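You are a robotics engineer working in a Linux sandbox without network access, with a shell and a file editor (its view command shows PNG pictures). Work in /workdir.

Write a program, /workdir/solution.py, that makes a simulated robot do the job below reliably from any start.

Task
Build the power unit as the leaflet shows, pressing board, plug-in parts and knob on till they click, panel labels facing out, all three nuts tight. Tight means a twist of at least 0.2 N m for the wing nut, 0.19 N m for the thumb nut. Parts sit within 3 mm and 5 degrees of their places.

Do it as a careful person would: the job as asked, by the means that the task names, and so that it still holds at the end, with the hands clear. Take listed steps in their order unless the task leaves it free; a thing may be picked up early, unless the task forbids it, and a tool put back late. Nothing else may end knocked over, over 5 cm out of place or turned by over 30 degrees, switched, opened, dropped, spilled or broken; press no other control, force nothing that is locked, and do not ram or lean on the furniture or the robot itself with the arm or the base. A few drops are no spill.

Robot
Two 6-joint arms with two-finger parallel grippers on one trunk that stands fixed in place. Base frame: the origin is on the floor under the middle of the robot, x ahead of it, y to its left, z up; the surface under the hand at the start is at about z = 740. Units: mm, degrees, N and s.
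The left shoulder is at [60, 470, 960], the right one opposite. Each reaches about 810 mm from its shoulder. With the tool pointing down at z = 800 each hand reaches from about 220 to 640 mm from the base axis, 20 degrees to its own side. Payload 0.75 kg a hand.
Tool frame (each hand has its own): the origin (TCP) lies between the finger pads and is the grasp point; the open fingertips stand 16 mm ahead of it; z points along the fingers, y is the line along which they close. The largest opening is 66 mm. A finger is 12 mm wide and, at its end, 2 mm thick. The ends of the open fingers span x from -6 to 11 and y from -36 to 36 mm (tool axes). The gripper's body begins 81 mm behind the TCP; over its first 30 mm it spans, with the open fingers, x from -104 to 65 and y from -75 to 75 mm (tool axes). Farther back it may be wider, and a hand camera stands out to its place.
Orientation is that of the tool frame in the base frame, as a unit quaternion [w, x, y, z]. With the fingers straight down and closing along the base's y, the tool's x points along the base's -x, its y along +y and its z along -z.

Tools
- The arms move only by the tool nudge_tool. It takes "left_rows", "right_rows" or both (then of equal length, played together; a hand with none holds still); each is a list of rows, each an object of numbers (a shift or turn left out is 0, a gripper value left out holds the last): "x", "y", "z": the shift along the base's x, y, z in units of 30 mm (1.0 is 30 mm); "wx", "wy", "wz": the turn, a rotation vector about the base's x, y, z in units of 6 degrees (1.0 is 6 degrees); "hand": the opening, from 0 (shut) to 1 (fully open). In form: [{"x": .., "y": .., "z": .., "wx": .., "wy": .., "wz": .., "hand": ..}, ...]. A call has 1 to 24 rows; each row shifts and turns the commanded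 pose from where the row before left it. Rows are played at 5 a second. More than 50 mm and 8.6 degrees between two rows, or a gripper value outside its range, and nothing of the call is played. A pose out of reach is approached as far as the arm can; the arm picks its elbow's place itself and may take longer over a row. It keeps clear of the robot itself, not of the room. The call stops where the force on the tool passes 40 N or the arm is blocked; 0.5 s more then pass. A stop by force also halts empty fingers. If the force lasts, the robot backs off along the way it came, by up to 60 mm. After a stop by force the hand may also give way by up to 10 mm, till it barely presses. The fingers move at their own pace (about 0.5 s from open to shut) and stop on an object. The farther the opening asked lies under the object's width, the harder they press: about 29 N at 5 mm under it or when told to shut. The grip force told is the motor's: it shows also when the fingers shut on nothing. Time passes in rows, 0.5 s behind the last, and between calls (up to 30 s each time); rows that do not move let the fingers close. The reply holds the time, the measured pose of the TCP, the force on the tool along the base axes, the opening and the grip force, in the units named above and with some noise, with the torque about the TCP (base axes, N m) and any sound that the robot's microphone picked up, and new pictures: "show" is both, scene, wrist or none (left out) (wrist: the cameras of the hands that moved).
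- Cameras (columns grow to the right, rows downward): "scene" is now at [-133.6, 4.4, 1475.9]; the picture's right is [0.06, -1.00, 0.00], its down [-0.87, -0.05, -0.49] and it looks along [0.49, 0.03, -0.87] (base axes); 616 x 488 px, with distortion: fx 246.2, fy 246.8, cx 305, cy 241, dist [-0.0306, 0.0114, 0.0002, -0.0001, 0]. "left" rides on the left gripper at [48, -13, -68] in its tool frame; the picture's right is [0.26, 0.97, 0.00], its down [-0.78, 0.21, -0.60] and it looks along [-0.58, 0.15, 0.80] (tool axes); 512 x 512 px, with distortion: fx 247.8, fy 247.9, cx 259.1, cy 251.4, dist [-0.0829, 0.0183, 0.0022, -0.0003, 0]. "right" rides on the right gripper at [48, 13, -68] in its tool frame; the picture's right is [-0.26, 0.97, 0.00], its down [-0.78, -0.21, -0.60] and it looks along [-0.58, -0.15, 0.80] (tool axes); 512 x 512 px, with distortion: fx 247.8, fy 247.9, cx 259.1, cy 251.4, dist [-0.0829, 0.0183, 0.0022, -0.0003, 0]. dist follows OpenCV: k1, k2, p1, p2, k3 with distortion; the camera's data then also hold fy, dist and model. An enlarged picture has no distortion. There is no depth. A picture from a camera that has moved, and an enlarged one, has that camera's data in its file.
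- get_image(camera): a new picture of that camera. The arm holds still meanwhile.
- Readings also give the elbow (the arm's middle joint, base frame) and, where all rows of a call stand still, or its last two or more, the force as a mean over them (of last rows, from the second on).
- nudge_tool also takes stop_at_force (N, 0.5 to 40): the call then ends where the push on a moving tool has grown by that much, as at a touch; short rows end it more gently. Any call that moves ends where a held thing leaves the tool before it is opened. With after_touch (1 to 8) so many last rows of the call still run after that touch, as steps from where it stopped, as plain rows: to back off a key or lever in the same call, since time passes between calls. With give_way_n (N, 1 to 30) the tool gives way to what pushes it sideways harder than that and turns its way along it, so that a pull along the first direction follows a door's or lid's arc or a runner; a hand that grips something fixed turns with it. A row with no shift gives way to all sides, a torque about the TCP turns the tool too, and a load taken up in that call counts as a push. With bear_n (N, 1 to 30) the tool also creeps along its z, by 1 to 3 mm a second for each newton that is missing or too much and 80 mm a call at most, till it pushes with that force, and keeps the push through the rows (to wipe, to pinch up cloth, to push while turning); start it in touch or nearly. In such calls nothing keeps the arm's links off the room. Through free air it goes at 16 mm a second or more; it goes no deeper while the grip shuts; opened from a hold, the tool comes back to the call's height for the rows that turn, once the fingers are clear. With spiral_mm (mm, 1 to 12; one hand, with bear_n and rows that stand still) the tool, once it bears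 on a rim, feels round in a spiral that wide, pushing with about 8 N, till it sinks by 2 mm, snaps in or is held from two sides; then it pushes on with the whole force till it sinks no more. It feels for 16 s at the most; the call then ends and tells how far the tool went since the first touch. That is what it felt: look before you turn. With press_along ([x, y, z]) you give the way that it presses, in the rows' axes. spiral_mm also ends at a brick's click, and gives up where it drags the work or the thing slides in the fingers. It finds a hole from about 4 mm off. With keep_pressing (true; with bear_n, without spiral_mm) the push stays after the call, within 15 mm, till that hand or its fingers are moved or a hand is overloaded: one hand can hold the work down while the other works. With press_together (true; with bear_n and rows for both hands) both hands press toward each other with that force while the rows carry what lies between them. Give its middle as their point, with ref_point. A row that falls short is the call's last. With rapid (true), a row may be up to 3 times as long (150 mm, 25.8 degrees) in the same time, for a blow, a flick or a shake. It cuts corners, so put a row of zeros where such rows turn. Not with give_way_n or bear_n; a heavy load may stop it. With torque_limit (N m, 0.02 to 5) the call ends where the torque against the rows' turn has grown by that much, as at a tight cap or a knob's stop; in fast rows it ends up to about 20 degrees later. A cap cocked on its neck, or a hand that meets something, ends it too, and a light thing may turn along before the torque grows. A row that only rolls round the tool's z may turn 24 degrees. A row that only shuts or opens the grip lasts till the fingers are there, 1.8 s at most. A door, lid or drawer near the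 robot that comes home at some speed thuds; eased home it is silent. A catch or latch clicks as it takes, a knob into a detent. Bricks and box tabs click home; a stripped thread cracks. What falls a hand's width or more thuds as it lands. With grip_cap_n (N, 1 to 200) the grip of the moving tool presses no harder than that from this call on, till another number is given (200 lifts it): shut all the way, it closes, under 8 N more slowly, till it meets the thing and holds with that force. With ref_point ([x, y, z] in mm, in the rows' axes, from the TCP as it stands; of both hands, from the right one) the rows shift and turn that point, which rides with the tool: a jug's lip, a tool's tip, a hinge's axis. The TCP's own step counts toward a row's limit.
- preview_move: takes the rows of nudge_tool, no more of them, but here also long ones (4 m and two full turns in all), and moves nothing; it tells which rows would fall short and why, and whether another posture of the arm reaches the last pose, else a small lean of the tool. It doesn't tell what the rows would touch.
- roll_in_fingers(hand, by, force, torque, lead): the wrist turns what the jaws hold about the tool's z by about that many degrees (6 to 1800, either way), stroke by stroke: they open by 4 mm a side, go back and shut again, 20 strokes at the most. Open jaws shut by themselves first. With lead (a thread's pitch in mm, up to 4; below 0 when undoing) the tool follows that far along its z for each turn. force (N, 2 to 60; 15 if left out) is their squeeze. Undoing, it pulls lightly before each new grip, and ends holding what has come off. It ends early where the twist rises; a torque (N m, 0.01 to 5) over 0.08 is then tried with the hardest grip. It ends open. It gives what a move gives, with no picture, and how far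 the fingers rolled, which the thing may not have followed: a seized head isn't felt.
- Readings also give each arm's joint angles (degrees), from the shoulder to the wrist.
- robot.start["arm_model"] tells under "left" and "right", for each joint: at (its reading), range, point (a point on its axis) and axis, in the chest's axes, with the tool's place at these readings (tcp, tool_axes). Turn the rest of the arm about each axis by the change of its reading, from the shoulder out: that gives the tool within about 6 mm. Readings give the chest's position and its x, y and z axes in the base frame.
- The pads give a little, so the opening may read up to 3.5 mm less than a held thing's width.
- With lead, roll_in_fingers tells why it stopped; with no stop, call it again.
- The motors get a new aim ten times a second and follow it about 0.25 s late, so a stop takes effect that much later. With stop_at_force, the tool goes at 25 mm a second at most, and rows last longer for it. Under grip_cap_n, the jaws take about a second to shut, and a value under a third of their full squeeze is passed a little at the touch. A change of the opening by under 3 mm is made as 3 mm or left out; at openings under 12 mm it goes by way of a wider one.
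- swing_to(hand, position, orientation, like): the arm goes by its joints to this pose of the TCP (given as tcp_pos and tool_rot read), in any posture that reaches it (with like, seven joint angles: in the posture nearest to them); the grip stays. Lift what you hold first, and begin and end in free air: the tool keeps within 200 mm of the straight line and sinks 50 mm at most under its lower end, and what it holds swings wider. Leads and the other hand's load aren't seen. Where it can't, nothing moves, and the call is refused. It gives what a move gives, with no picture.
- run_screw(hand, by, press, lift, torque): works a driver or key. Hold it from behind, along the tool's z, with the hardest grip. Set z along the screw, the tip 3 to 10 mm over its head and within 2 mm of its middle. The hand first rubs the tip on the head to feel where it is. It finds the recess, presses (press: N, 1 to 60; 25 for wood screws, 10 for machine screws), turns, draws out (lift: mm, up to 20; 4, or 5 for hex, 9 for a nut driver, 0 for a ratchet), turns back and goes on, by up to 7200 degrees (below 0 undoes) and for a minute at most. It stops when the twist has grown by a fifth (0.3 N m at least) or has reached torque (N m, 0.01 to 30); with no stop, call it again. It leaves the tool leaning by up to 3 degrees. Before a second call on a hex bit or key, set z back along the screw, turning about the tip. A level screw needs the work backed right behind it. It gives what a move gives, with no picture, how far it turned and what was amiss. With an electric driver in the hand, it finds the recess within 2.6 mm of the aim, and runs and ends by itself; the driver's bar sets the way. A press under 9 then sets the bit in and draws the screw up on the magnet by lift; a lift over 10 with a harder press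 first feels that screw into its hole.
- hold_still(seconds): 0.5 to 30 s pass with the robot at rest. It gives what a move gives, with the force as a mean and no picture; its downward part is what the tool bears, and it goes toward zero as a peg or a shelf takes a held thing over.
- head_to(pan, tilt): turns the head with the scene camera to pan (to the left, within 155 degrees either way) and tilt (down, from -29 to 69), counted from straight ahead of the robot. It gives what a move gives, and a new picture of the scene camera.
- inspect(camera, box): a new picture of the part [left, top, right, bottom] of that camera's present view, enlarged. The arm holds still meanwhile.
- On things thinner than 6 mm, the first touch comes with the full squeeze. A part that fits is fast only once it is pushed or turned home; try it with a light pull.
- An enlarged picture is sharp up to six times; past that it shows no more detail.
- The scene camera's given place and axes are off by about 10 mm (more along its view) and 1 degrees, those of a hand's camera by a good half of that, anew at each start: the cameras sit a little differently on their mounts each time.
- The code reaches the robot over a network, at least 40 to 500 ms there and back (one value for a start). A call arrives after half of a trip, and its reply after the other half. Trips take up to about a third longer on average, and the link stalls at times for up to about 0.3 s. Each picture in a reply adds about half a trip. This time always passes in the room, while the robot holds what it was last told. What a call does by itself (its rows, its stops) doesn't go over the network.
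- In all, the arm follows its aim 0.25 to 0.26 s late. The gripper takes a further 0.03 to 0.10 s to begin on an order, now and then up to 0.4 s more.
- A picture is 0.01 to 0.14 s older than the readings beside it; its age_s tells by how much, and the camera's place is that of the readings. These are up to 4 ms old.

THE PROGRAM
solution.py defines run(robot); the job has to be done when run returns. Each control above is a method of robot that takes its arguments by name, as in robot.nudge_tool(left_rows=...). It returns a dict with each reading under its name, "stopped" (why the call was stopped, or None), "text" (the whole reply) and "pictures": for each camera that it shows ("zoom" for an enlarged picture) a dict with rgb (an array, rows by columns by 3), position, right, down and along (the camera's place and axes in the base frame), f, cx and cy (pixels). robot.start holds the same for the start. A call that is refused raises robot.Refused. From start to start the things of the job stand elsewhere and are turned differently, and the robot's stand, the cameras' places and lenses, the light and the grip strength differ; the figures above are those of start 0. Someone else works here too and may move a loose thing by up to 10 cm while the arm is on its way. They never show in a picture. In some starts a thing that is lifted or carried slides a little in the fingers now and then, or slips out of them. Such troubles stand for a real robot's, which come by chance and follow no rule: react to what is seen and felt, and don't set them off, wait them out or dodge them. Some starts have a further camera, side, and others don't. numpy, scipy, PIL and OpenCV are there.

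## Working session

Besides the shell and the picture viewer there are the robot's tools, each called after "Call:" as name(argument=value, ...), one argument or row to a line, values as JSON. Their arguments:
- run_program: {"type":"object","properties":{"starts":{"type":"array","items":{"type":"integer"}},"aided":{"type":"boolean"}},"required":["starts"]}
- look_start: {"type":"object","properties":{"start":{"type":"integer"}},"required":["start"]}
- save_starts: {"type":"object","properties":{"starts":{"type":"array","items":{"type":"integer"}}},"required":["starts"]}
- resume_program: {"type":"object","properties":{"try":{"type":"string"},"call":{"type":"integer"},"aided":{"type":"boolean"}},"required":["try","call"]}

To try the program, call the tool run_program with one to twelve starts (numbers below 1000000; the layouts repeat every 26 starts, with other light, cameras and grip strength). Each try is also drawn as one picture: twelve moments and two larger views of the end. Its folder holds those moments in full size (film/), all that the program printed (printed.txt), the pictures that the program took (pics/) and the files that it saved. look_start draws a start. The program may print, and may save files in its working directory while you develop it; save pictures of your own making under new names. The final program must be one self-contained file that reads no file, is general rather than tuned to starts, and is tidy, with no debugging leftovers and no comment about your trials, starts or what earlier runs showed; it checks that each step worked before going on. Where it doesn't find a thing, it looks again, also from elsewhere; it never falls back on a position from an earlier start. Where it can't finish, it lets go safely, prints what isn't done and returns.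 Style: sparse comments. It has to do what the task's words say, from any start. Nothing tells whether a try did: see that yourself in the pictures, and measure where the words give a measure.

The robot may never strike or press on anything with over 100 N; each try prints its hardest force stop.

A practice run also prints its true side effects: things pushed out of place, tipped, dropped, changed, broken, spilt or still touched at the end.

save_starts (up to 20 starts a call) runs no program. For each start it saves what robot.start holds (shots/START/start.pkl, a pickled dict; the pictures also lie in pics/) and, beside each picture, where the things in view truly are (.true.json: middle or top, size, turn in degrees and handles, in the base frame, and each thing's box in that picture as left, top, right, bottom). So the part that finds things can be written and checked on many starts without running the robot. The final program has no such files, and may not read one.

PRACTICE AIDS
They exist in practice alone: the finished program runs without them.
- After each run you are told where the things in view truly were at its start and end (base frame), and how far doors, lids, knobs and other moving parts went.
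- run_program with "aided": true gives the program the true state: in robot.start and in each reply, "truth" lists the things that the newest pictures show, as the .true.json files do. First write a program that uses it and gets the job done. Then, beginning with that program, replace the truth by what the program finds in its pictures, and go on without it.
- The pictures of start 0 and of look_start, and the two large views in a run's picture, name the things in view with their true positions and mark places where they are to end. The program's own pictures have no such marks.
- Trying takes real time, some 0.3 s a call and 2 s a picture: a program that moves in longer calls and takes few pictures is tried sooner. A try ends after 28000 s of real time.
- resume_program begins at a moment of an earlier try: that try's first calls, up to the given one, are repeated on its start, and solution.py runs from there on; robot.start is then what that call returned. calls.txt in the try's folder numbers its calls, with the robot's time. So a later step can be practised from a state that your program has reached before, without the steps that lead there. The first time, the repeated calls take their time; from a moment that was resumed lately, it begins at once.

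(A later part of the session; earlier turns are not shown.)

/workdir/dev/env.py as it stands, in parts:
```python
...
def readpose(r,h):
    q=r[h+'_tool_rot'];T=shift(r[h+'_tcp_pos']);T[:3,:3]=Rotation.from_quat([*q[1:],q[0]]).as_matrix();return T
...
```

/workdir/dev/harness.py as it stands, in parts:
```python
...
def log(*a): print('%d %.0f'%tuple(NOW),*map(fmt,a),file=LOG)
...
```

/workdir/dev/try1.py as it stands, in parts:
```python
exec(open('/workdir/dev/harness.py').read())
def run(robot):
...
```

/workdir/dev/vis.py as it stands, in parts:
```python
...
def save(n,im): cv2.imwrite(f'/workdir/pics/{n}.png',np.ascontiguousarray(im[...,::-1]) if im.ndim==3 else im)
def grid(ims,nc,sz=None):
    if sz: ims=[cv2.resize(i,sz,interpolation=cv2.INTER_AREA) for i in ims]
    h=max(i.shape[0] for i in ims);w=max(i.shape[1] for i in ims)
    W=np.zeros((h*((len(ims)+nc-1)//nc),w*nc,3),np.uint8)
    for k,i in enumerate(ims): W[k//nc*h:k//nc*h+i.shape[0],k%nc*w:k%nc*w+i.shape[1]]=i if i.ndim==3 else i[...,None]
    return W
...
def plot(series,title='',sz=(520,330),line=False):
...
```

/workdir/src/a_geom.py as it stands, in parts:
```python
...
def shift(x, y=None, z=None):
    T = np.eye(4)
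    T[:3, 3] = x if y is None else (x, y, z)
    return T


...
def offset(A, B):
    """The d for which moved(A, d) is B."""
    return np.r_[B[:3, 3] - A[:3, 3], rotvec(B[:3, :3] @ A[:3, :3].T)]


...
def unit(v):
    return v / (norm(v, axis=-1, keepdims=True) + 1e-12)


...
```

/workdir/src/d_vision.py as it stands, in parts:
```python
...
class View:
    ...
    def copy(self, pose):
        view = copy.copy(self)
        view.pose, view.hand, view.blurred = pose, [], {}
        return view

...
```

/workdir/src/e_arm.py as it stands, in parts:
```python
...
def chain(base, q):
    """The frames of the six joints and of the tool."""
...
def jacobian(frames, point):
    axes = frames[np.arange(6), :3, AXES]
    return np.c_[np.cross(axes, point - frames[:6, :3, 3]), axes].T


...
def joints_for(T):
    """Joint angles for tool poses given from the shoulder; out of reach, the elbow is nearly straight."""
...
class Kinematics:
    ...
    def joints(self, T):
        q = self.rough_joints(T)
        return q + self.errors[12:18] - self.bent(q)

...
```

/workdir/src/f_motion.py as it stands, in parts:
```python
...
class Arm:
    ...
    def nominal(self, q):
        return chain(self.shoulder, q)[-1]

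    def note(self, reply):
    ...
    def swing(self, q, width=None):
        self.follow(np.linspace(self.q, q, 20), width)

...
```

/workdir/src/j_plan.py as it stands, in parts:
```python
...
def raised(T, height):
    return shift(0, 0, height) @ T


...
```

View /workdir/pics/c1.png

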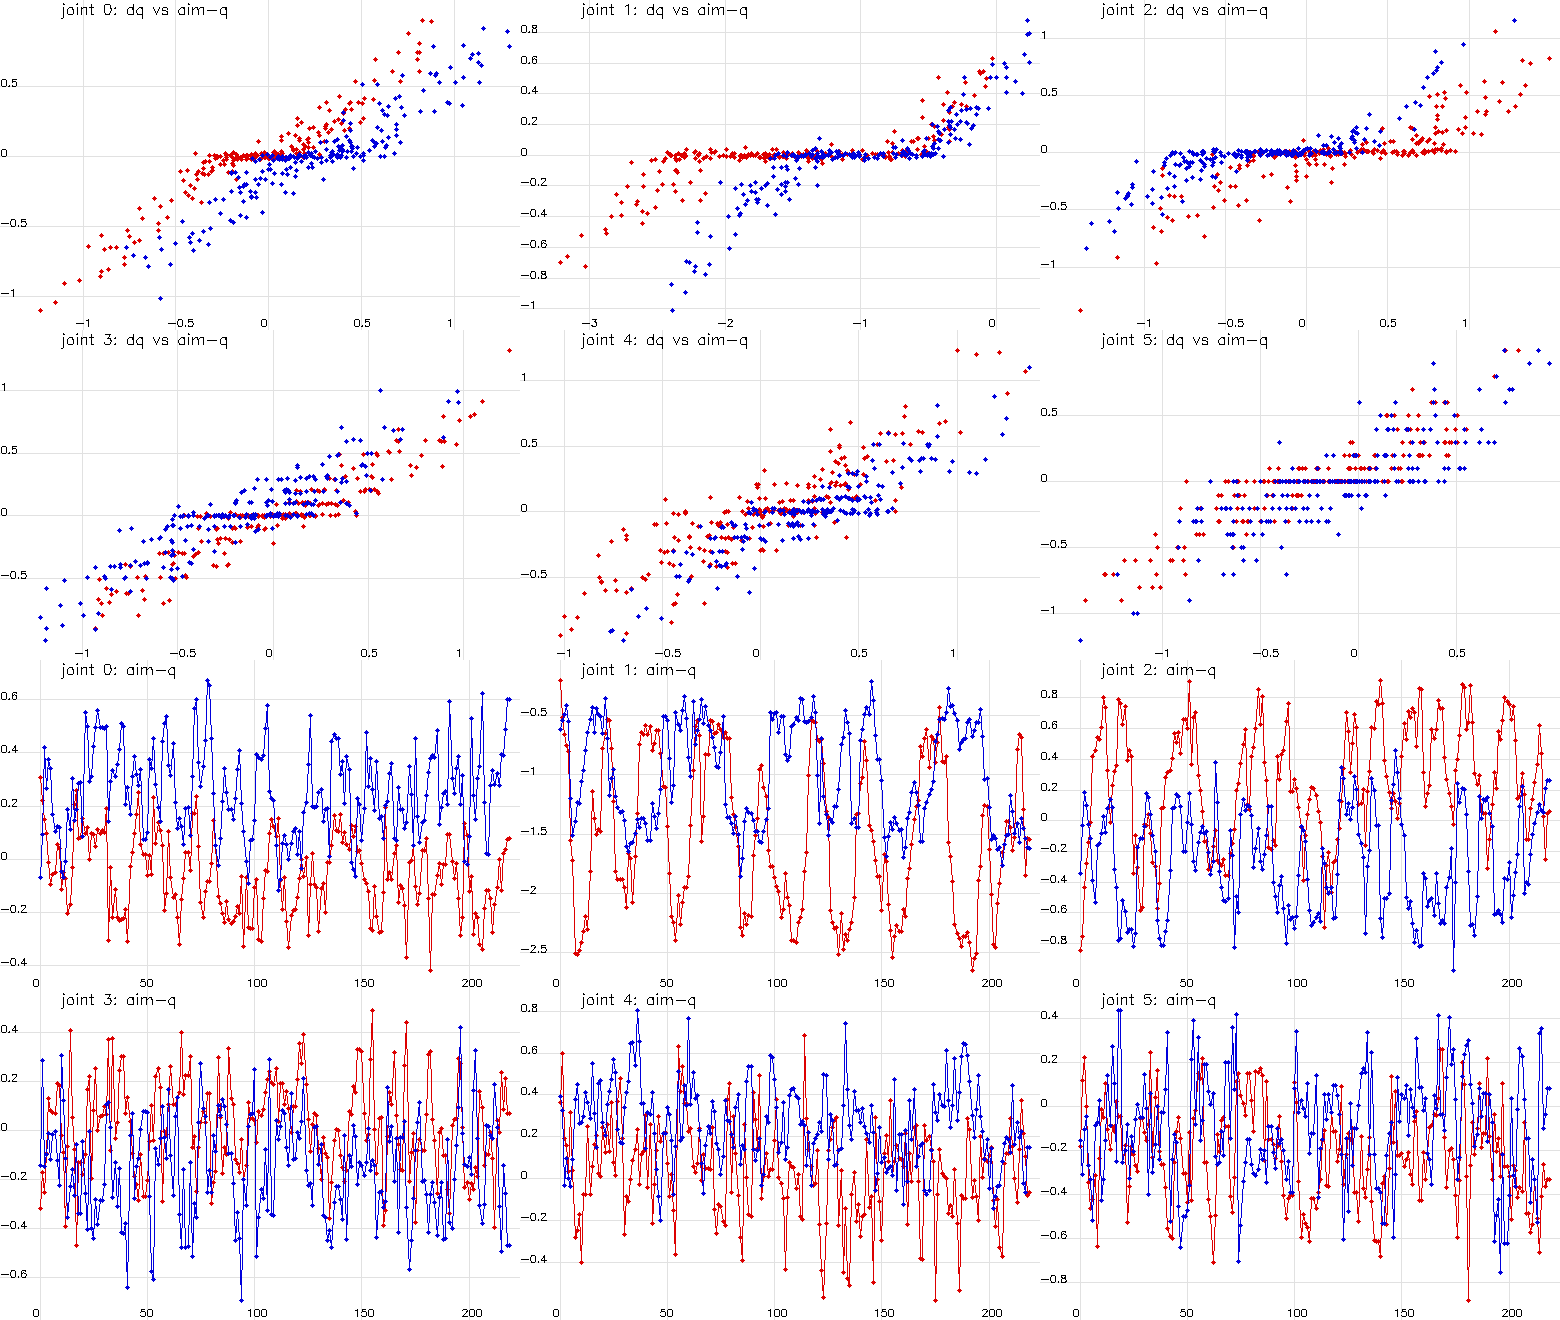

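```bash
cd /workdir && cat > dev/j2.py <<'EOF'
exec(open('/workdir/dev/env.py').read())
from scipy.optimize import least_squares
L=pickle.load(open('runs/021_start18/log.pkl','rb'));aim=np.array([l[0] for l in L]).reshape(2,-1,6)/DEG;q=np.array([l[1] for l in L]).reshape(2,-1,6)/DEG
dq=np.diff(q,axis=1);da=np.diff(aim,axis=1);z=abs(da).max(2)==0
print('zero-step dq rms',np.sqrt((dq[z]**2).mean(0)));print(dq[z][:8])
FT=np.array([np.r_[l[6],np.array(l[7])*1000] for l in L]);sh=shift(SHOULDERS['left']);fr=[chain(sh,l[1]) for l in L];tau=np.array([jacobian(f,f[-1,:3,3]).T@w for f,w in zip(fr,FT)]).reshape(2,-1,6)/1000
for p in (0,1):
  R=[]
  for j in range(6):
    u=aim[p,1:,j]-q[p,:-1,j];y=dq[p,:,j];m=lambda x:u-np.clip(u,x[0]-x[1],x[0]+x[1]);x=least_squares(lambda x:m(x)-y,[u.mean(),.2]).x
    mv=abs(y)>.08;r=(aim[p,1:,j]-q[p,1:,j]);X=np.c_[np.ones(219),np.sign(y),da[p],np.roll(da[p],1,0)[:,j],(aim[p,1:,j]-aim[p,0,j])];c=np.linalg.lstsq(X[mv],r[mv],rcond=None)[0]
    print(p,j,x,'res',(m(x)-y).std().round(3),'lin',c,(r-X@c)[mv].std().round(3),'corr tau',np.corrcoef(tau[p,1:,j],r)[0,1].round(2),np.polyfit(r*DEG,tau[p,1:,j],1)[0].round(0));R.append(np.where(mv,r-X[:,:2]@c[:2],0))
  print(np.corrcoef(R)); print('autocorr',[np.corrcoef(r[1:],r[:-1])[0,1].round(2) for r in R])
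EOF
python3 dev/j2.py
```

```text
zero-step dq rms [0.02 0.04 0.04 0.04 0.07 0.07]
[[ 0.01 -0.03  0.01  0.01 -0.08 -0.4 ]
 [-0.    0.02  0.03 -0.    0.02  0.  ]
 [-0.01  0.   -0.02 -0.    0.28  0.  ]
 [-0.    0.02 -0.01 -0.   -0.01  0.  ]
 [-0.    0.01  0.    0.   -0.    0.  ]
 [-0.06 -0.    0.    0.01  0.    0.  ]
 [ 0.    0.    0.    0.    0.    0.  ]
 [-0.   -0.    0.03  0.   -0.08  0.  ]]
0 0 [-0.07  0.14] res 0.076 lin [-0.05  0.13 -0.06 -0.01  0.05 -0.07 -0.08 -0.01 -0.    0.03] 0.087 corr tau -0.09 -9.0
0 1 [-1.52  0.88] res 0.075 lin [-1.49  0.75  0.05  0.25 -0.01  0.04  0.03  0.06  0.08 -0.03] 0.121 corr tau -0.5 -51.0
0 2 [0.19 0.45] res 0.143 lin [ 0.24  0.2  -0.01 -0.12  0.29 -0.04 -0.16 -0.06  0.15  0.02] 0.205 corr tau -0.71 -218.0
0 3 [0.02 0.17] res 0.118 lin [ 0.02  0.04 -0.03  0.03 -0.03  0.23 -0.02  0.01  0.01  0.02] 0.118 corr tau -0.33 -12.0
0 4 [0.03 0.15] res 0.188 lin [ 0.03 -0.09 -0.01  0.05  0.03 -0.03  0.42 -0.03  0.21 -0.02] 0.187 corr tau -0.19 -65.0
0 5 [-0.23  0.21] res 0.137 lin [-0.23  0.02  0.01 -0.03  0.04 -0.03 -0.03  0.34  0.1  -0.03] 0.142 corr tau -0.31 -3.0
[[ 1.   -0.01  0.03 -0.3  -0.03  0.16]
 [-0.01  1.   -0.27 -0.01  0.23  0.02]
 [ 0.03 -0.27  1.   -0.05 -0.26  0.01]
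 [-0.3  -0.01 -0.05  1.   -0.19 -0.06]
 [-0.03  0.23 -0.26 -0.19  1.   -0.07]
 [ 0.16  0.02  0.01 -0.06 -0.07  1.  ]]
autocorr [np.float64(0.04), np.float64(0.11), np.float64(0.39), np.float64(0.2), np.float64(0.45), np.float64(0.32)]
1 0 [0.26 0.15] res 0.112 lin [ 0.25  0.04  0.13 -0.09 -0.02 -0.06 -0.    0.07  0.07 -0.  ] 0.127 corr tau -0.21 -13.0
1 1 [-1.    0.51] res 0.086 lin [-0.99  0.39 -0.01  0.24  0.07  0.04 -0.01 -0.1   0.01  0.01] 0.132 corr tau -0.53 -52.0
1 2 [-0.25  0.42] res 0.085 lin [-0.24  0.26  0.02 -0.05  0.13  0.01 -0.02  0.01  0.16  0.01] 0.112 corr tau -0.85 -247.0
1 3 [-0.16  0.16] res 0.145 lin [-0.16 -0.02  0.01  0.09  0.06  0.33  0.04 -0.05  0.05  0.01] 0.139 corr tau -0.44 -13.0
1 4 [0.25 0.17] res 0.133 lin [ 0.25 -0.   -0.11  0.01 -0.01  0.01  0.27  0.02  0.14  0.02] 0.139 corr tau -0.06 -15.0
1 5 [-0.11  0.18] res 0.196 lin [-0.11 -0.08 -0.08 -0.14 -0.09 -0.08  0.03  0.46  0.11  0.02] 0.191 corr tau -0.15 -2.0
[[ 1.   -0.1  -0.08 -0.33 -0.    0.28]
 [-0.1   1.   -0.07  0.16  0.09 -0.08]
 [-0.08 -0.07  1.    0.11 -0.14 -0.04]
 [-0.33  0.16  0.11  1.    0.09 -0.35]
 [-0.    0.09 -0.14  0.09  1.    0.03]
 [ 0.28 -0.08 -0.04 -0.35  0.03  1.  ]]
autocorr [np.float64(0.18), np.float64(0.34), np.float64(0.34), np.float64(0.29), np.float64(0.4), np.float64(0.28)]
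```

```bash
cd /workdir && cat > dev/j3.py <<'EOF'
exec(open('/workdir/dev/env.py').read())
from scipy.optimize import least_squares
L=pickle.load(open('runs/021_start18/log.pkl','rb'));aim=np.array([l[0] for l in L]).reshape(2,-1,6)/DEG;q=np.array([l[1] for l in L]).reshape(2,-1,6)/DEG
sh=shift(SHOULDERS['left']);Js=[jacobian(f,f[-1,:3,3])*DEG for f in (chain(sh,q[p,0]*DEG) for p in (0,1))]
def score(tg):
    out=[]
    for p in (0,1):
        for j in range(6):
            u=tg[p,1:,j]-q[p,:-1,j];y=np.diff(q[p,:,j]);m=lambda x:u-np.clip(u,x[0]-x[1],x[0]+x[1]);x=least_squares(lambda x:m(x)-y,[u.mean(),.2]).x;out.append((m(x)-y).std())
    return np.array(out)
def sim(tp,tr,g,n):
    tg=aim.copy()
    for p in (0,1):
        t=aim[p,0].copy()
        for i in range(1,220):
            for k in range(1,n+1):
                a=aim[p,i-1]+(aim[p,i]-aim[p,i-1])*k/n
                for it in range(30):
                    e=Js[p]@(a-t)
                    if norm(e[:3])<tp and norm(e[3:])/DEG<tr: break
                    t+=g*(a-t)
            tg[p,i]=t
    return tg
print(score(aim).mean());R=[]
for c in product((.3,.5,1,2,3),(.15,.3,.6,1.1),(1,.5),(1,2,10)): s=score(sim(*c));R.append((s.mean(),c,s))
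for r in sorted(R,key=lambda r:r[0])[:6]: print(r)
for k in (.1,.2,.3,.4):
    tg=aim.copy()
    for i in range(1,220): tg[:,i]=aim[:,i]+k*(tg[:,i-1]-aim[:,i])
    print(k,score(tg))
save('c1',grid([plot([(np.arange(60),aim[0,100:160,j]),(np.arange(60),q[0,100:160,j])],f'joint {j}',(780,330),True) for j in range(6)],2))
EOF
python3 dev/j3.py
```

```text
0.12444447277545541
(np.float64(0.12247714580116997), (1, 0.15, 0.5, 2), array([0.08, 0.08, 0.14, 0.11, 0.18, 0.13, 0.12, 0.09, 0.09, 0.14, 0.13, 0.19]))
(np.float64(0.12262854516957611), (0.5, 0.15, 0.5, 1), array([0.08, 0.08, 0.14, 0.11, 0.18, 0.13, 0.11, 0.08, 0.08, 0.14, 0.13, 0.19]))
(np.float64(0.1226588094560217), (0.5, 0.15, 0.5, 2), array([0.08, 0.08, 0.14, 0.12, 0.19, 0.14, 0.11, 0.08, 0.08, 0.14, 0.13, 0.19]))
(np.float64(0.12268100559277369), (0.5, 0.15, 0.5, 10), array([0.08, 0.08, 0.14, 0.11, 0.18, 0.13, 0.12, 0.08, 0.08, 0.14, 0.13, 0.19]))
(np.float64(0.12286114388035992), (1, 0.3, 0.5, 10), array([0.08, 0.08, 0.14, 0.11, 0.18, 0.13, 0.12, 0.08, 0.08, 0.14, 0.13, 0.19]))
(np.float64(0.12287474589232726), (0.3, 0.15, 0.5, 10), array([0.08, 0.08, 0.14, 0.12, 0.18, 0.14, 0.11, 0.08, 0.08, 0.14, 0.13, 0.19]))
0.1 [0.08 0.08 0.14 0.12 0.18 0.14 0.12 0.09 0.09 0.14 0.13 0.19]
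0.2 [0.1  0.08 0.15 0.12 0.18 0.14 0.12 0.09 0.09 0.14 0.14 0.19]
0.3 [0.11 0.08 0.16 0.13 0.19 0.14 0.13 0.1  0.1  0.15 0.14 0.19]
0.4 [0.14 0.09 0.16 0.15 0.2  0.16 0.15 0.11 0.11 0.16 0.15 0.2 ]
```

View /workdir/pics/c1.png

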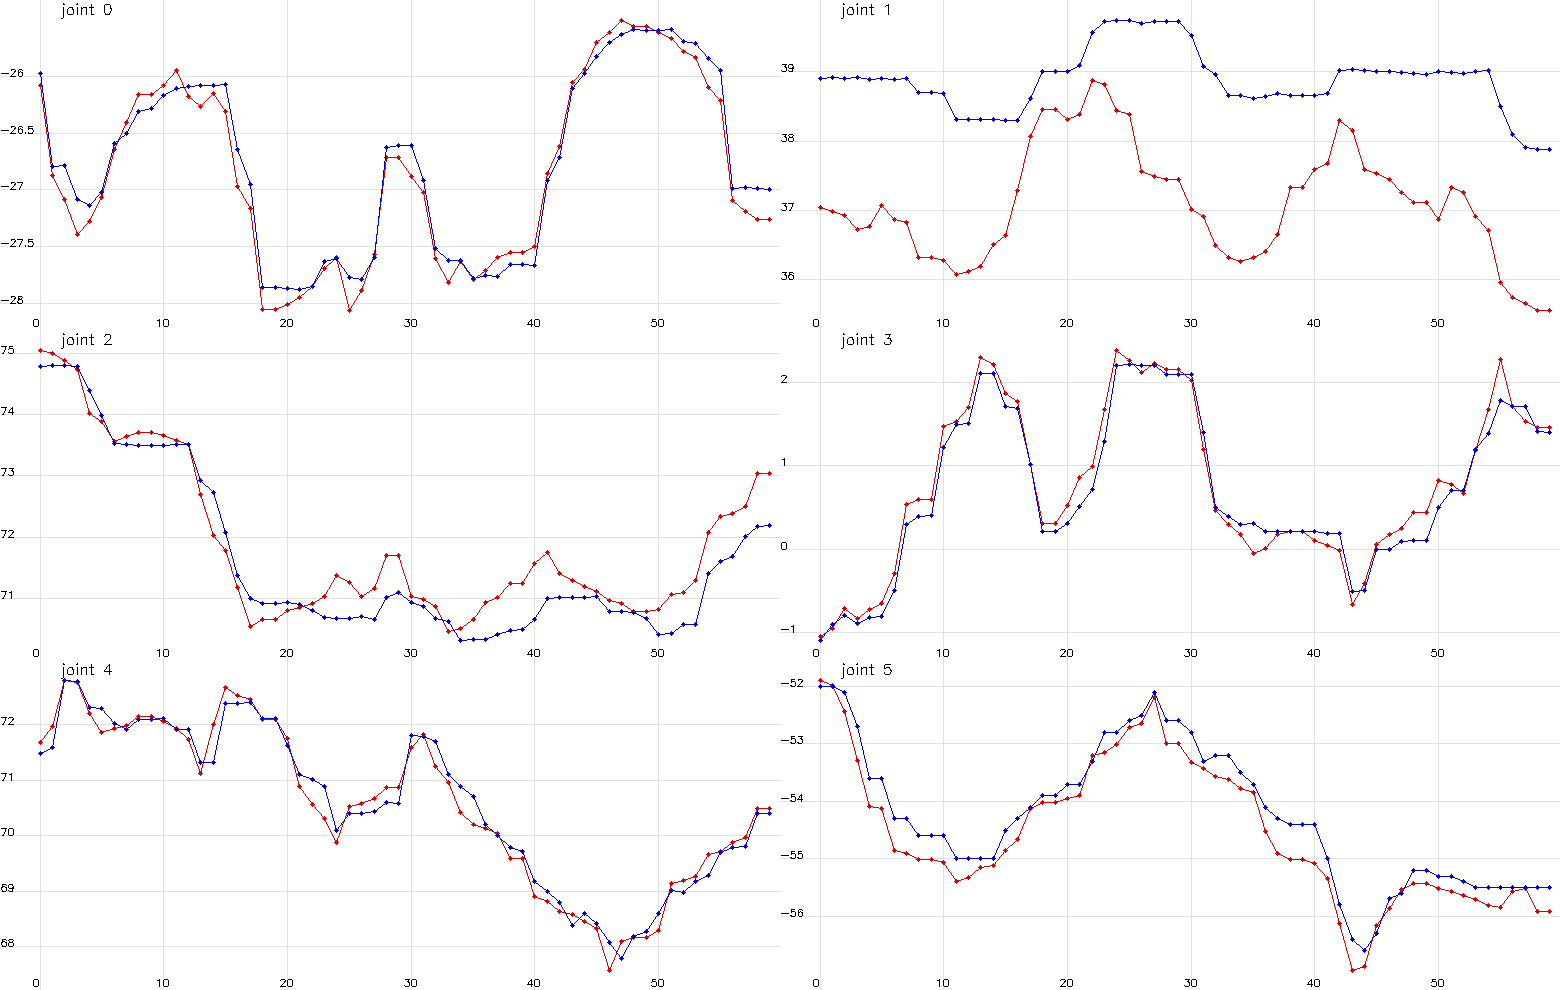

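```bash
cd /workdir && cat > solution.py <<'EOF'
exec(open('/workdir/dev/harness.py').read())
def run(robot):
    A={s:Arm(robot,s) for s in SHOULDERS};a=A['left'];A['right'].swing(PARK);L={}
    a.swing(a.kin.joints(shift(500,250,900)@rz(.5)@DOWN));aim=[a.aim.copy()];E=np.eye(6)*DEG
    dn=a.kin.joints(raised(a.tool,-1))-a.kin.joints(a.tool)
    def go(tag,*ds):
        rows=[]
        for d in ds:
            st=offset(a.nominal(aim[0]),a.nominal(aim[0]+d))/np.repeat((30,6*DEG),3);aim[0]=aim[0]+d;rows.append(dict(zip(("x","y","z","wx","wy","wz"),st.tolist())))
        r=robot.nudge_tool(left_rows=rows);a.note(r);L.setdefault(tag,[]).append((aim[0],a.q,r['time']))
    for i in range(30): go('roll',.1*E[5])
    for i in range(30): go('roll+waist jerk',.1*E[5]+(-1)**i*E[0])
    for i in range(30): go('pitch',.1*E[4])
    for i in range(30): go('pitch+roll wiggle',.1*E[4]+3*E[5],-3*E[5])
    for i in range(30): go('waist',.03*E[0])
    for i in range(30): go('waist+roll wiggle',.03*E[0]+3*E[5],-3*E[5])
    for i in range(30): go('waist+3 zero',.03*E[0],0*dn,0*dn,0*dn)
    go('x',15*dn)
    for i in range(30): go('down .3',.3*dn)
    for i in range(20): go('down 3x1',dn,dn,dn)
    pickle.dump(L,open('log.pkl','wb'))
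EOF
cat > dev/j4.py <<'EOF'
exec(open('/workdir/dev/env.py').read())
L=pickle.load(open('runs/022_start18/log.pkl','rb'));ims=[]
for t,l in L.items():
    if t=='x': continue
    aim=np.array([x[0] for x in l])/DEG;q=np.array([x[1] for x in l])/DEG;n=np.arange(len(l));js={'r':[5],'p':[4],'w':[0],'d':[1,2,4]}[t[0]]
    ims.append(plot([s for j in js for s in ((n,aim[:,j]-aim[0,j]),(n,q[:,j]-q[0,j]))],t,line=True))
save('c1',grid(ims,3))
EOF
```

```text
(no output)
```

Call:
run_program(
  starts=[18],
  aided=true,
)

```text
start 18: the program ran to its end; ended at 270 s after 263 calls; force stops 0; side effects: none; picture: runs/022_start18/film.png
truly, at the start (base frame, mm): unit chassis middle [485.0, 267.0, 781.0], turned -83.0 degrees; white transformer seat middle [249.0, 358.0, 747.0], turned 154.0 degrees; ring transformer middle [286.0, 263.0, 755.0], turned -88.0 degrees; clamp disc middle [205.0, -28.0, 744.0], turned 129.0 degrees; case fan middle [617.0, -126.0, 765.0], turned 140.0 degrees; white front panel middle [490.0, 555.0, 775.0], turned -90.0 degrees; black rear panel middle [530.0, 555.0, 775.0], turned -90.0 degrees; unit lid middle [332.0, 626.0, 753.0], turned 112.0 degrees; main board middle [491.0, 15.0, 752.0], turned -84.0 degrees; blue capacitor middle [303.0, 119.0, 752.0], turned -13.0 degrees; blue capacitor middle [371.0, 19.0, 752.0], turned -64.0 degrees; yellow choke middle [543.0, -244.0, 751.0], turned -172.0 degrees; red relay middle [304.0, -66.0, 751.0], turned -142.0 degrees; black heat sink middle [600.0, 26.0, 756.0], turned -86.0 degrees; white fuse middle [276.0, 25.0, 755.0], turned -90.0 degrees; white fuse middle [312.0, 25.0, 755.0], turned -90.0 degrees
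truly, at the end (base frame, mm): unit chassis middle [485.0, 267.0, 781.0], turned -83.0 degrees; white transformer seat middle [249.0, 358.0, 747.0], turned 154.0 degrees; ring transformer middle [286.0, 263.0, 755.0], turned -88.0 degrees; clamp disc middle [205.0, -28.0, 744.0], turned 129.0 degrees; case fan middle [617.0, -126.0, 765.0], turned 140.0 degrees; white front panel middle [490.0, 555.0, 775.0], turned -90.0 degrees; black rear panel middle [530.0, 555.0, 775.0], turned -90.0 degrees; unit lid middle [332.0, 626.0, 753.0], turned 112.0 degrees; main board middle [491.0, 15.0, 752.0], turned -84.0 degrees; blue capacitor middle [303.0, 119.0, 752.0], turned -13.0 degrees; blue capacitor middle [371.0, 19.0, 752.0], turned -64.0 degrees; yellow choke middle [543.0, -244.0, 751.0], turned -172.0 degrees; red relay middle [304.0, -66.0, 751.0], turned -142.0 degrees; black heat sink middle [600.0, 26.0, 756.0], turned -86.0 degrees; white fuse middle [276.0, 25.0, 755.0], turned -90.0 degrees; white fuse middle [312.0, 25.0, 755.0], turned -90.0 degrees
```

```bash
cd /workdir && python3 dev/j4.py && echo ok
```

```text
ok
```

View /workdir/pics/c1.png

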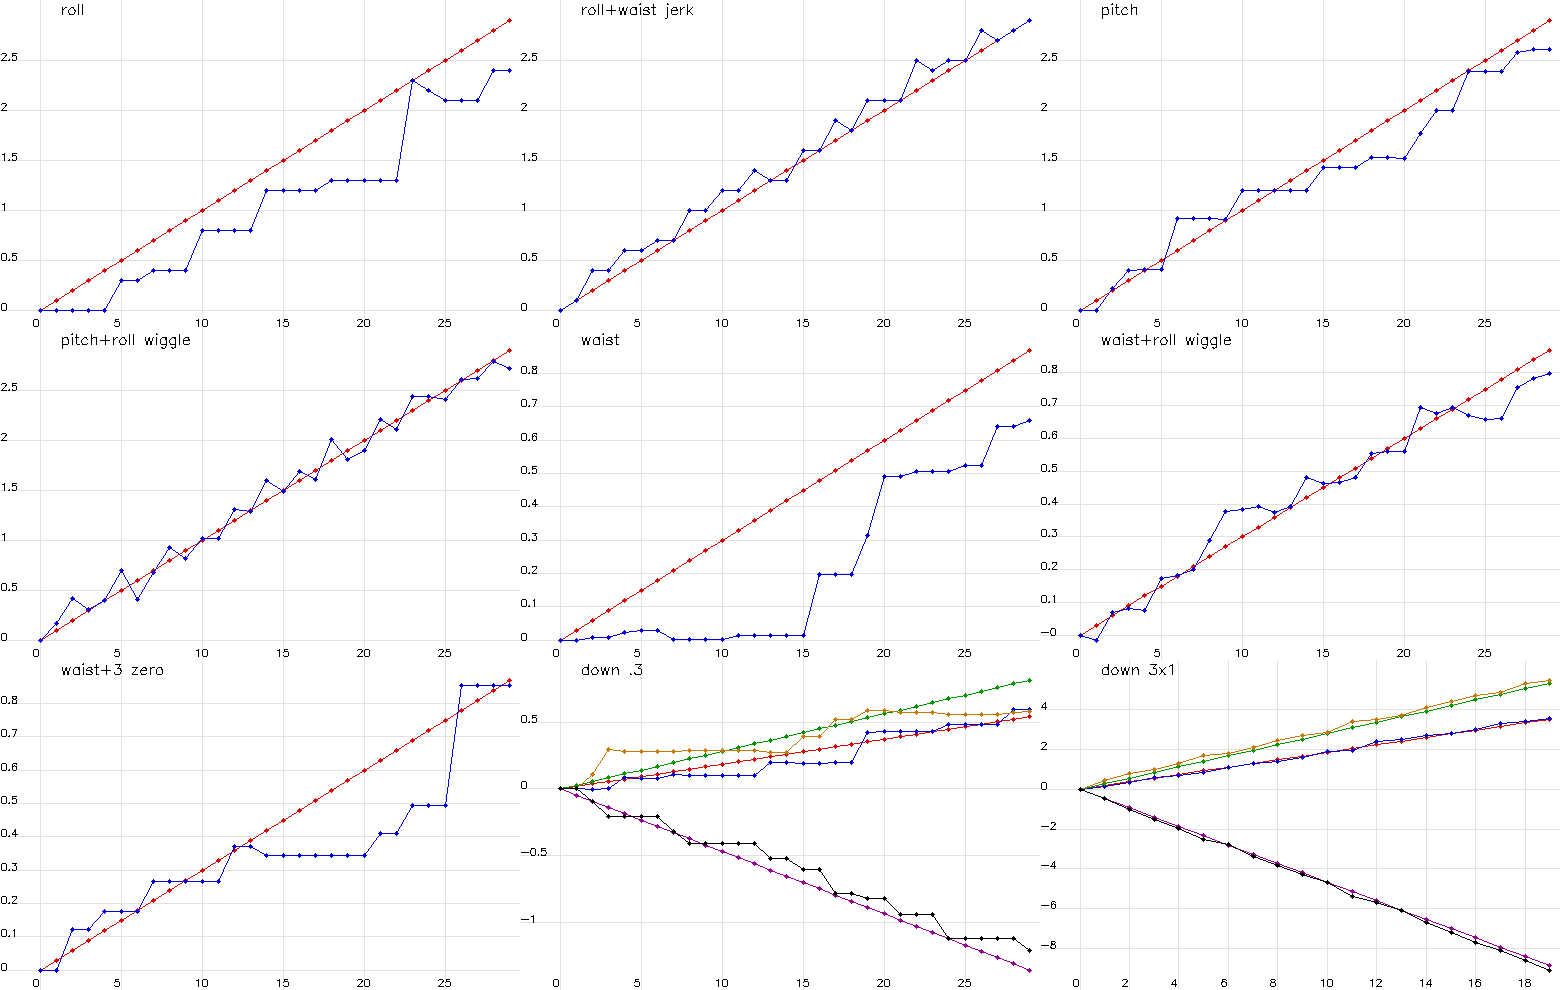

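```bash
cd /workdir && cat > dev/j4.py <<'EOF'
exec(open('/workdir/dev/env.py').read())
L=pickle.load(open('runs/022_start18/log.pkl','rb'));ims=[];sh=shift(SHOULDERS['left']);E=[];Q=[]
for t,l in L.items():
    e=np.array([offset(*[rz(-l[0][0][0])@chain(sh,x[k])[-1] for k in (0,1)])*U for x in l]);E+=list(e);Q+=[(x[1]-x[0])/DEG for x in l]
    print(f'{t:20}',e.mean(0),e.std(0))
E=np.array(E);Q=np.array(Q);n=np.arange(len(E))
save('c1',grid([plot([(n,E[:,0]),(n,E[:,1])],'radial red, tangential blue',(1500,300),True),plot([(n,Q[:,j]-Q[:,j].mean()+j*.8) for j in range(6)],'q-aim',(1500,700),True)],1))
EOF
python3 dev/j4.py
```

```text
roll                 [-1.73 -1.11 -6.63  0.03  0.82  0.12] [0.9  0.21 0.12 0.07 0.17 0.19]
roll+waist jerk      [-0.49 -1.23 -6.86  0.03  0.72 -0.07] [0.53 0.88 0.46 0.11 0.13 0.14]
pitch                [ 0.46 -0.1  -7.17  0.08  0.52  0.07] [0.58 0.08 0.14 0.   0.17 0.05]
pitch+roll wiggle    [-0.31  0.92 -7.32 -0.17  0.69 -0.27] [0.39 0.37 0.19 0.06 0.11 0.15]
waist                [-0.37 -0.2  -7.89 -0.14  0.68 -0.42] [0.34 0.68 0.11 0.08 0.09 0.09]
waist+roll wiggle    [-0.65 -0.09 -7.88 -0.2   0.73 -0.33] [0.43 0.36 0.25 0.06 0.12 0.11]
waist+3 zero         [-0.71 -1.28 -7.5  -0.1   0.74 -0.27] [0.13 0.77 0.1  0.05 0.04 0.11]
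x                    [ 1.77 -0.71 -2.14 -0.12 -0.12 -0.12] [0. 0. 0. 0. 0. 0.]
down .3              [ 1.51 -0.68 -2.55 -0.12 -0.05 -0.11] [0.42 0.08 0.61 0.   0.08 0.01]
down 3x1             [ 1.66 -0.64 -2.57 -0.11 -0.12 -0.09] [0.28 0.09 0.59 0.01 0.06 0.01]
```

View /workdir/pics/c1.png

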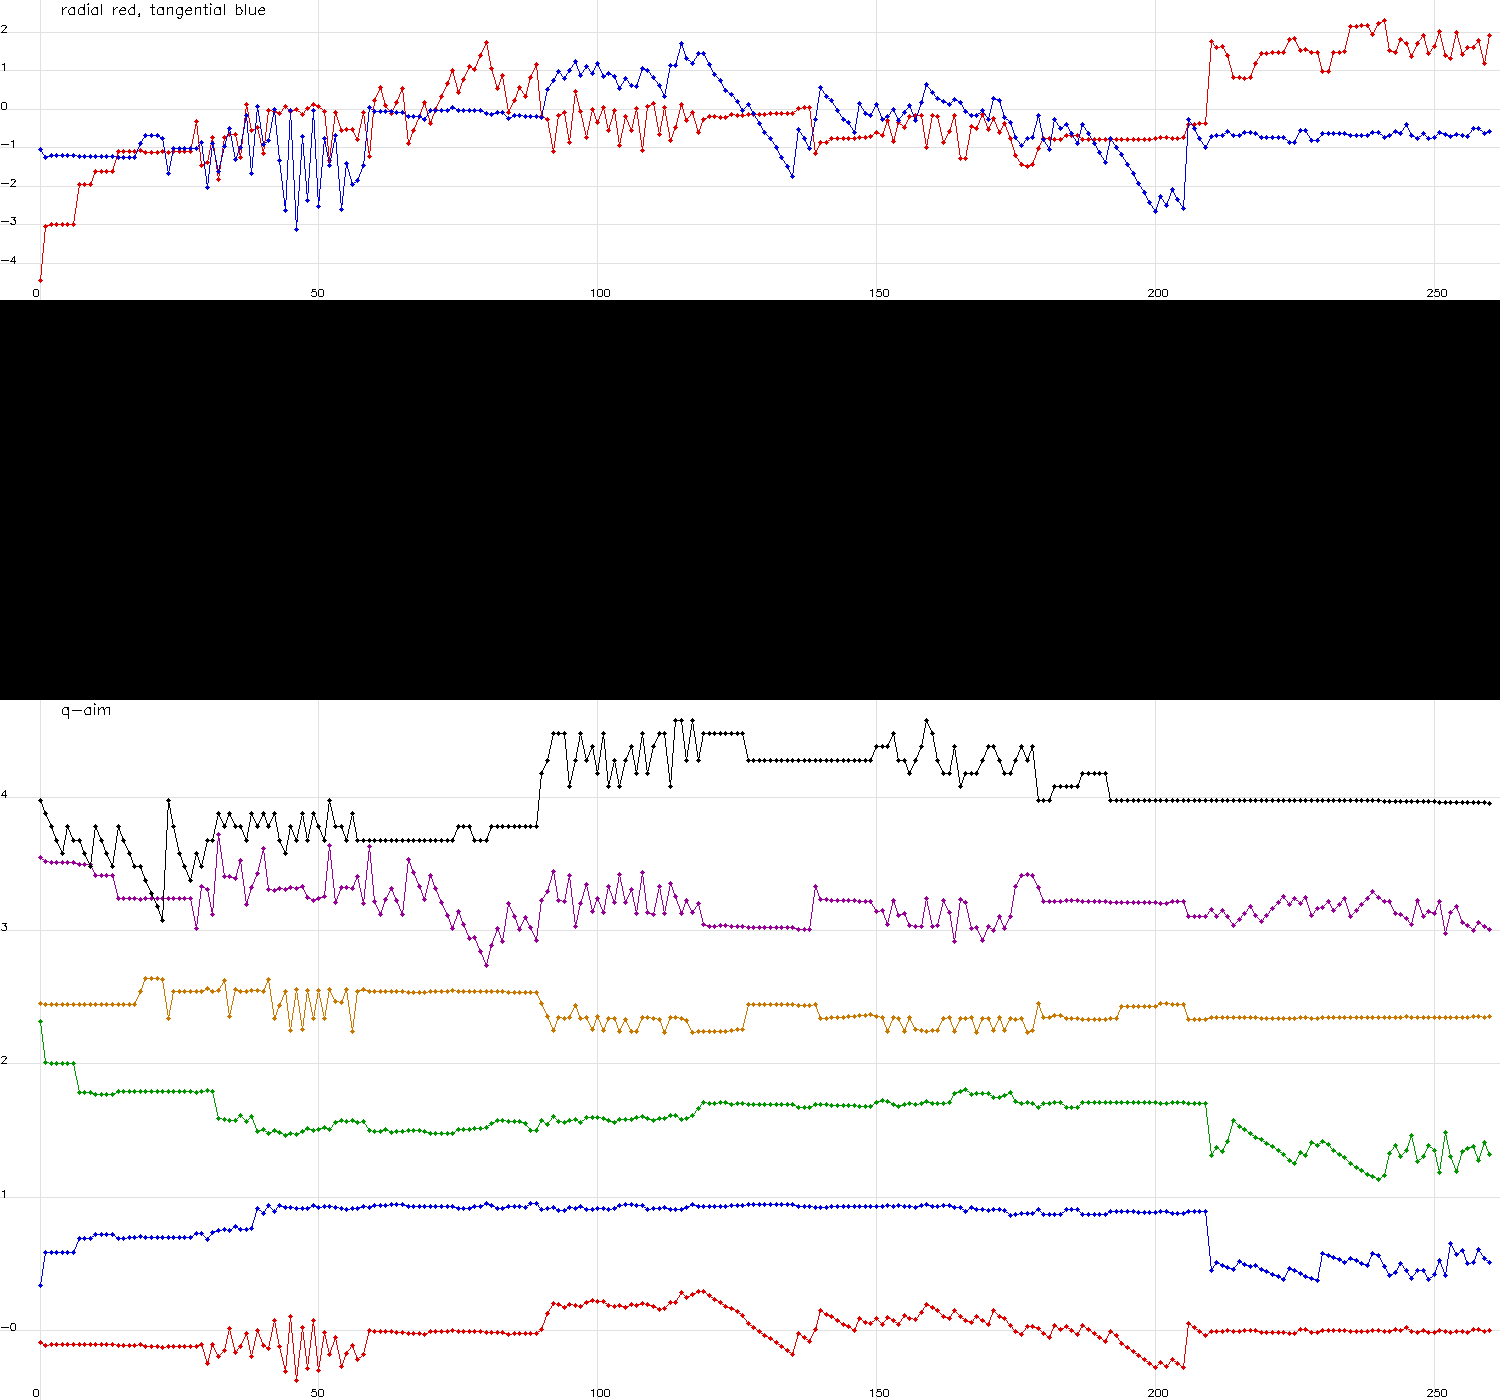

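```bash
cd /workdir && cat > dev/j5.py <<'EOF'
exec(open('/workdir/dev/j3.py').read().split('def sim')[0])
class R_: start=pickle.load(open('shots/18/start.pkl','rb'))
a=Arm(R_,'left');R0=a.nominal(a.aim)[:3,:3];print(R_.start['left_tool_rot'])
def orth(M): u,s,v=np.linalg.svd(M);return u@v
def gs(M,i,j):
    z=unit(M[:,i]);y=unit(M[:,j]-z*(z@M[:,j]));O=np.zeros((3,3));O[:,i]=z;O[:,j]=y;k=3-i-j;O[:,k]=np.cross(O[:,(k+1)%3],O[:,(k+2)%3]);return O
H={'mat2':lambda R:orth(R.round(2)),'zy':lambda R:gs(R.round(2),2,1),'zx':lambda R:gs(R.round(2),2,0),'quat2':lambda R:Rotation.from_quat(Rotation.from_matrix(R).as_quat().round(2)).as_matrix(),
 'rv2':lambda R:Rotation.from_rotvec(Rotation.from_matrix(R).as_rotvec().round(2)).as_matrix()}
for sn,S in (('down',DOWN[:3,:3]),('read',readpose(R_.start,'left')[:3,:3])):
  for n,h in H.items():
    tg=aim.copy()
    for p in (0,1):
        for i in range(220):
            T=a.nominal(aim[p,i]*DEG);T[:3,:3]=h(T[:3,:3]@R0.T@S);tg[p,i]=joints_for(inv(sh)@T)/DEG
    print(sn,n,score(tg))
EOF
python3 dev/j5.py
```

```text
[-0.005, 0.002, 1.0, 0.007]
down mat2 [0.08 0.08 0.16 0.15 0.23 0.17 0.13 0.09 0.09 0.21 0.17 0.26]
down zy [0.09 0.09 0.18 0.18 0.26 0.18 0.14 0.09 0.1  0.23 0.18 0.28]
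down zx [0.09 0.09 0.18 0.18 0.26 0.18 0.14 0.09 0.1  0.23 0.18 0.28]
down quat2 [0.12 0.13 0.24 0.27 0.33 0.25 0.19 0.13 0.16 0.29 0.25 0.31]
down rv2 [0.09 0.08 0.19 0.16 0.25 0.17 0.14 0.1  0.1  0.19 0.17 0.23]
read mat2 [0.08 0.08 0.17 0.15 0.23 0.18 0.13 0.11 0.11 0.19 0.16 0.25]
read zy [0.09 0.09 0.19 0.17 0.25 0.19 0.14 0.12 0.13 0.21 0.19 0.25]
read zx [0.09 0.09 0.19 0.17 0.25 0.19 0.14 0.12 0.13 0.21 0.19 0.26]
read quat2 [0.13 0.12 0.22 0.24 0.31 0.27 0.2  0.13 0.13 0.3  0.23 0.3 ]
read rv2 [0.09 0.09 0.19 0.15 0.28 0.17 0.12 0.1  0.1  0.19 0.17 0.24]
```

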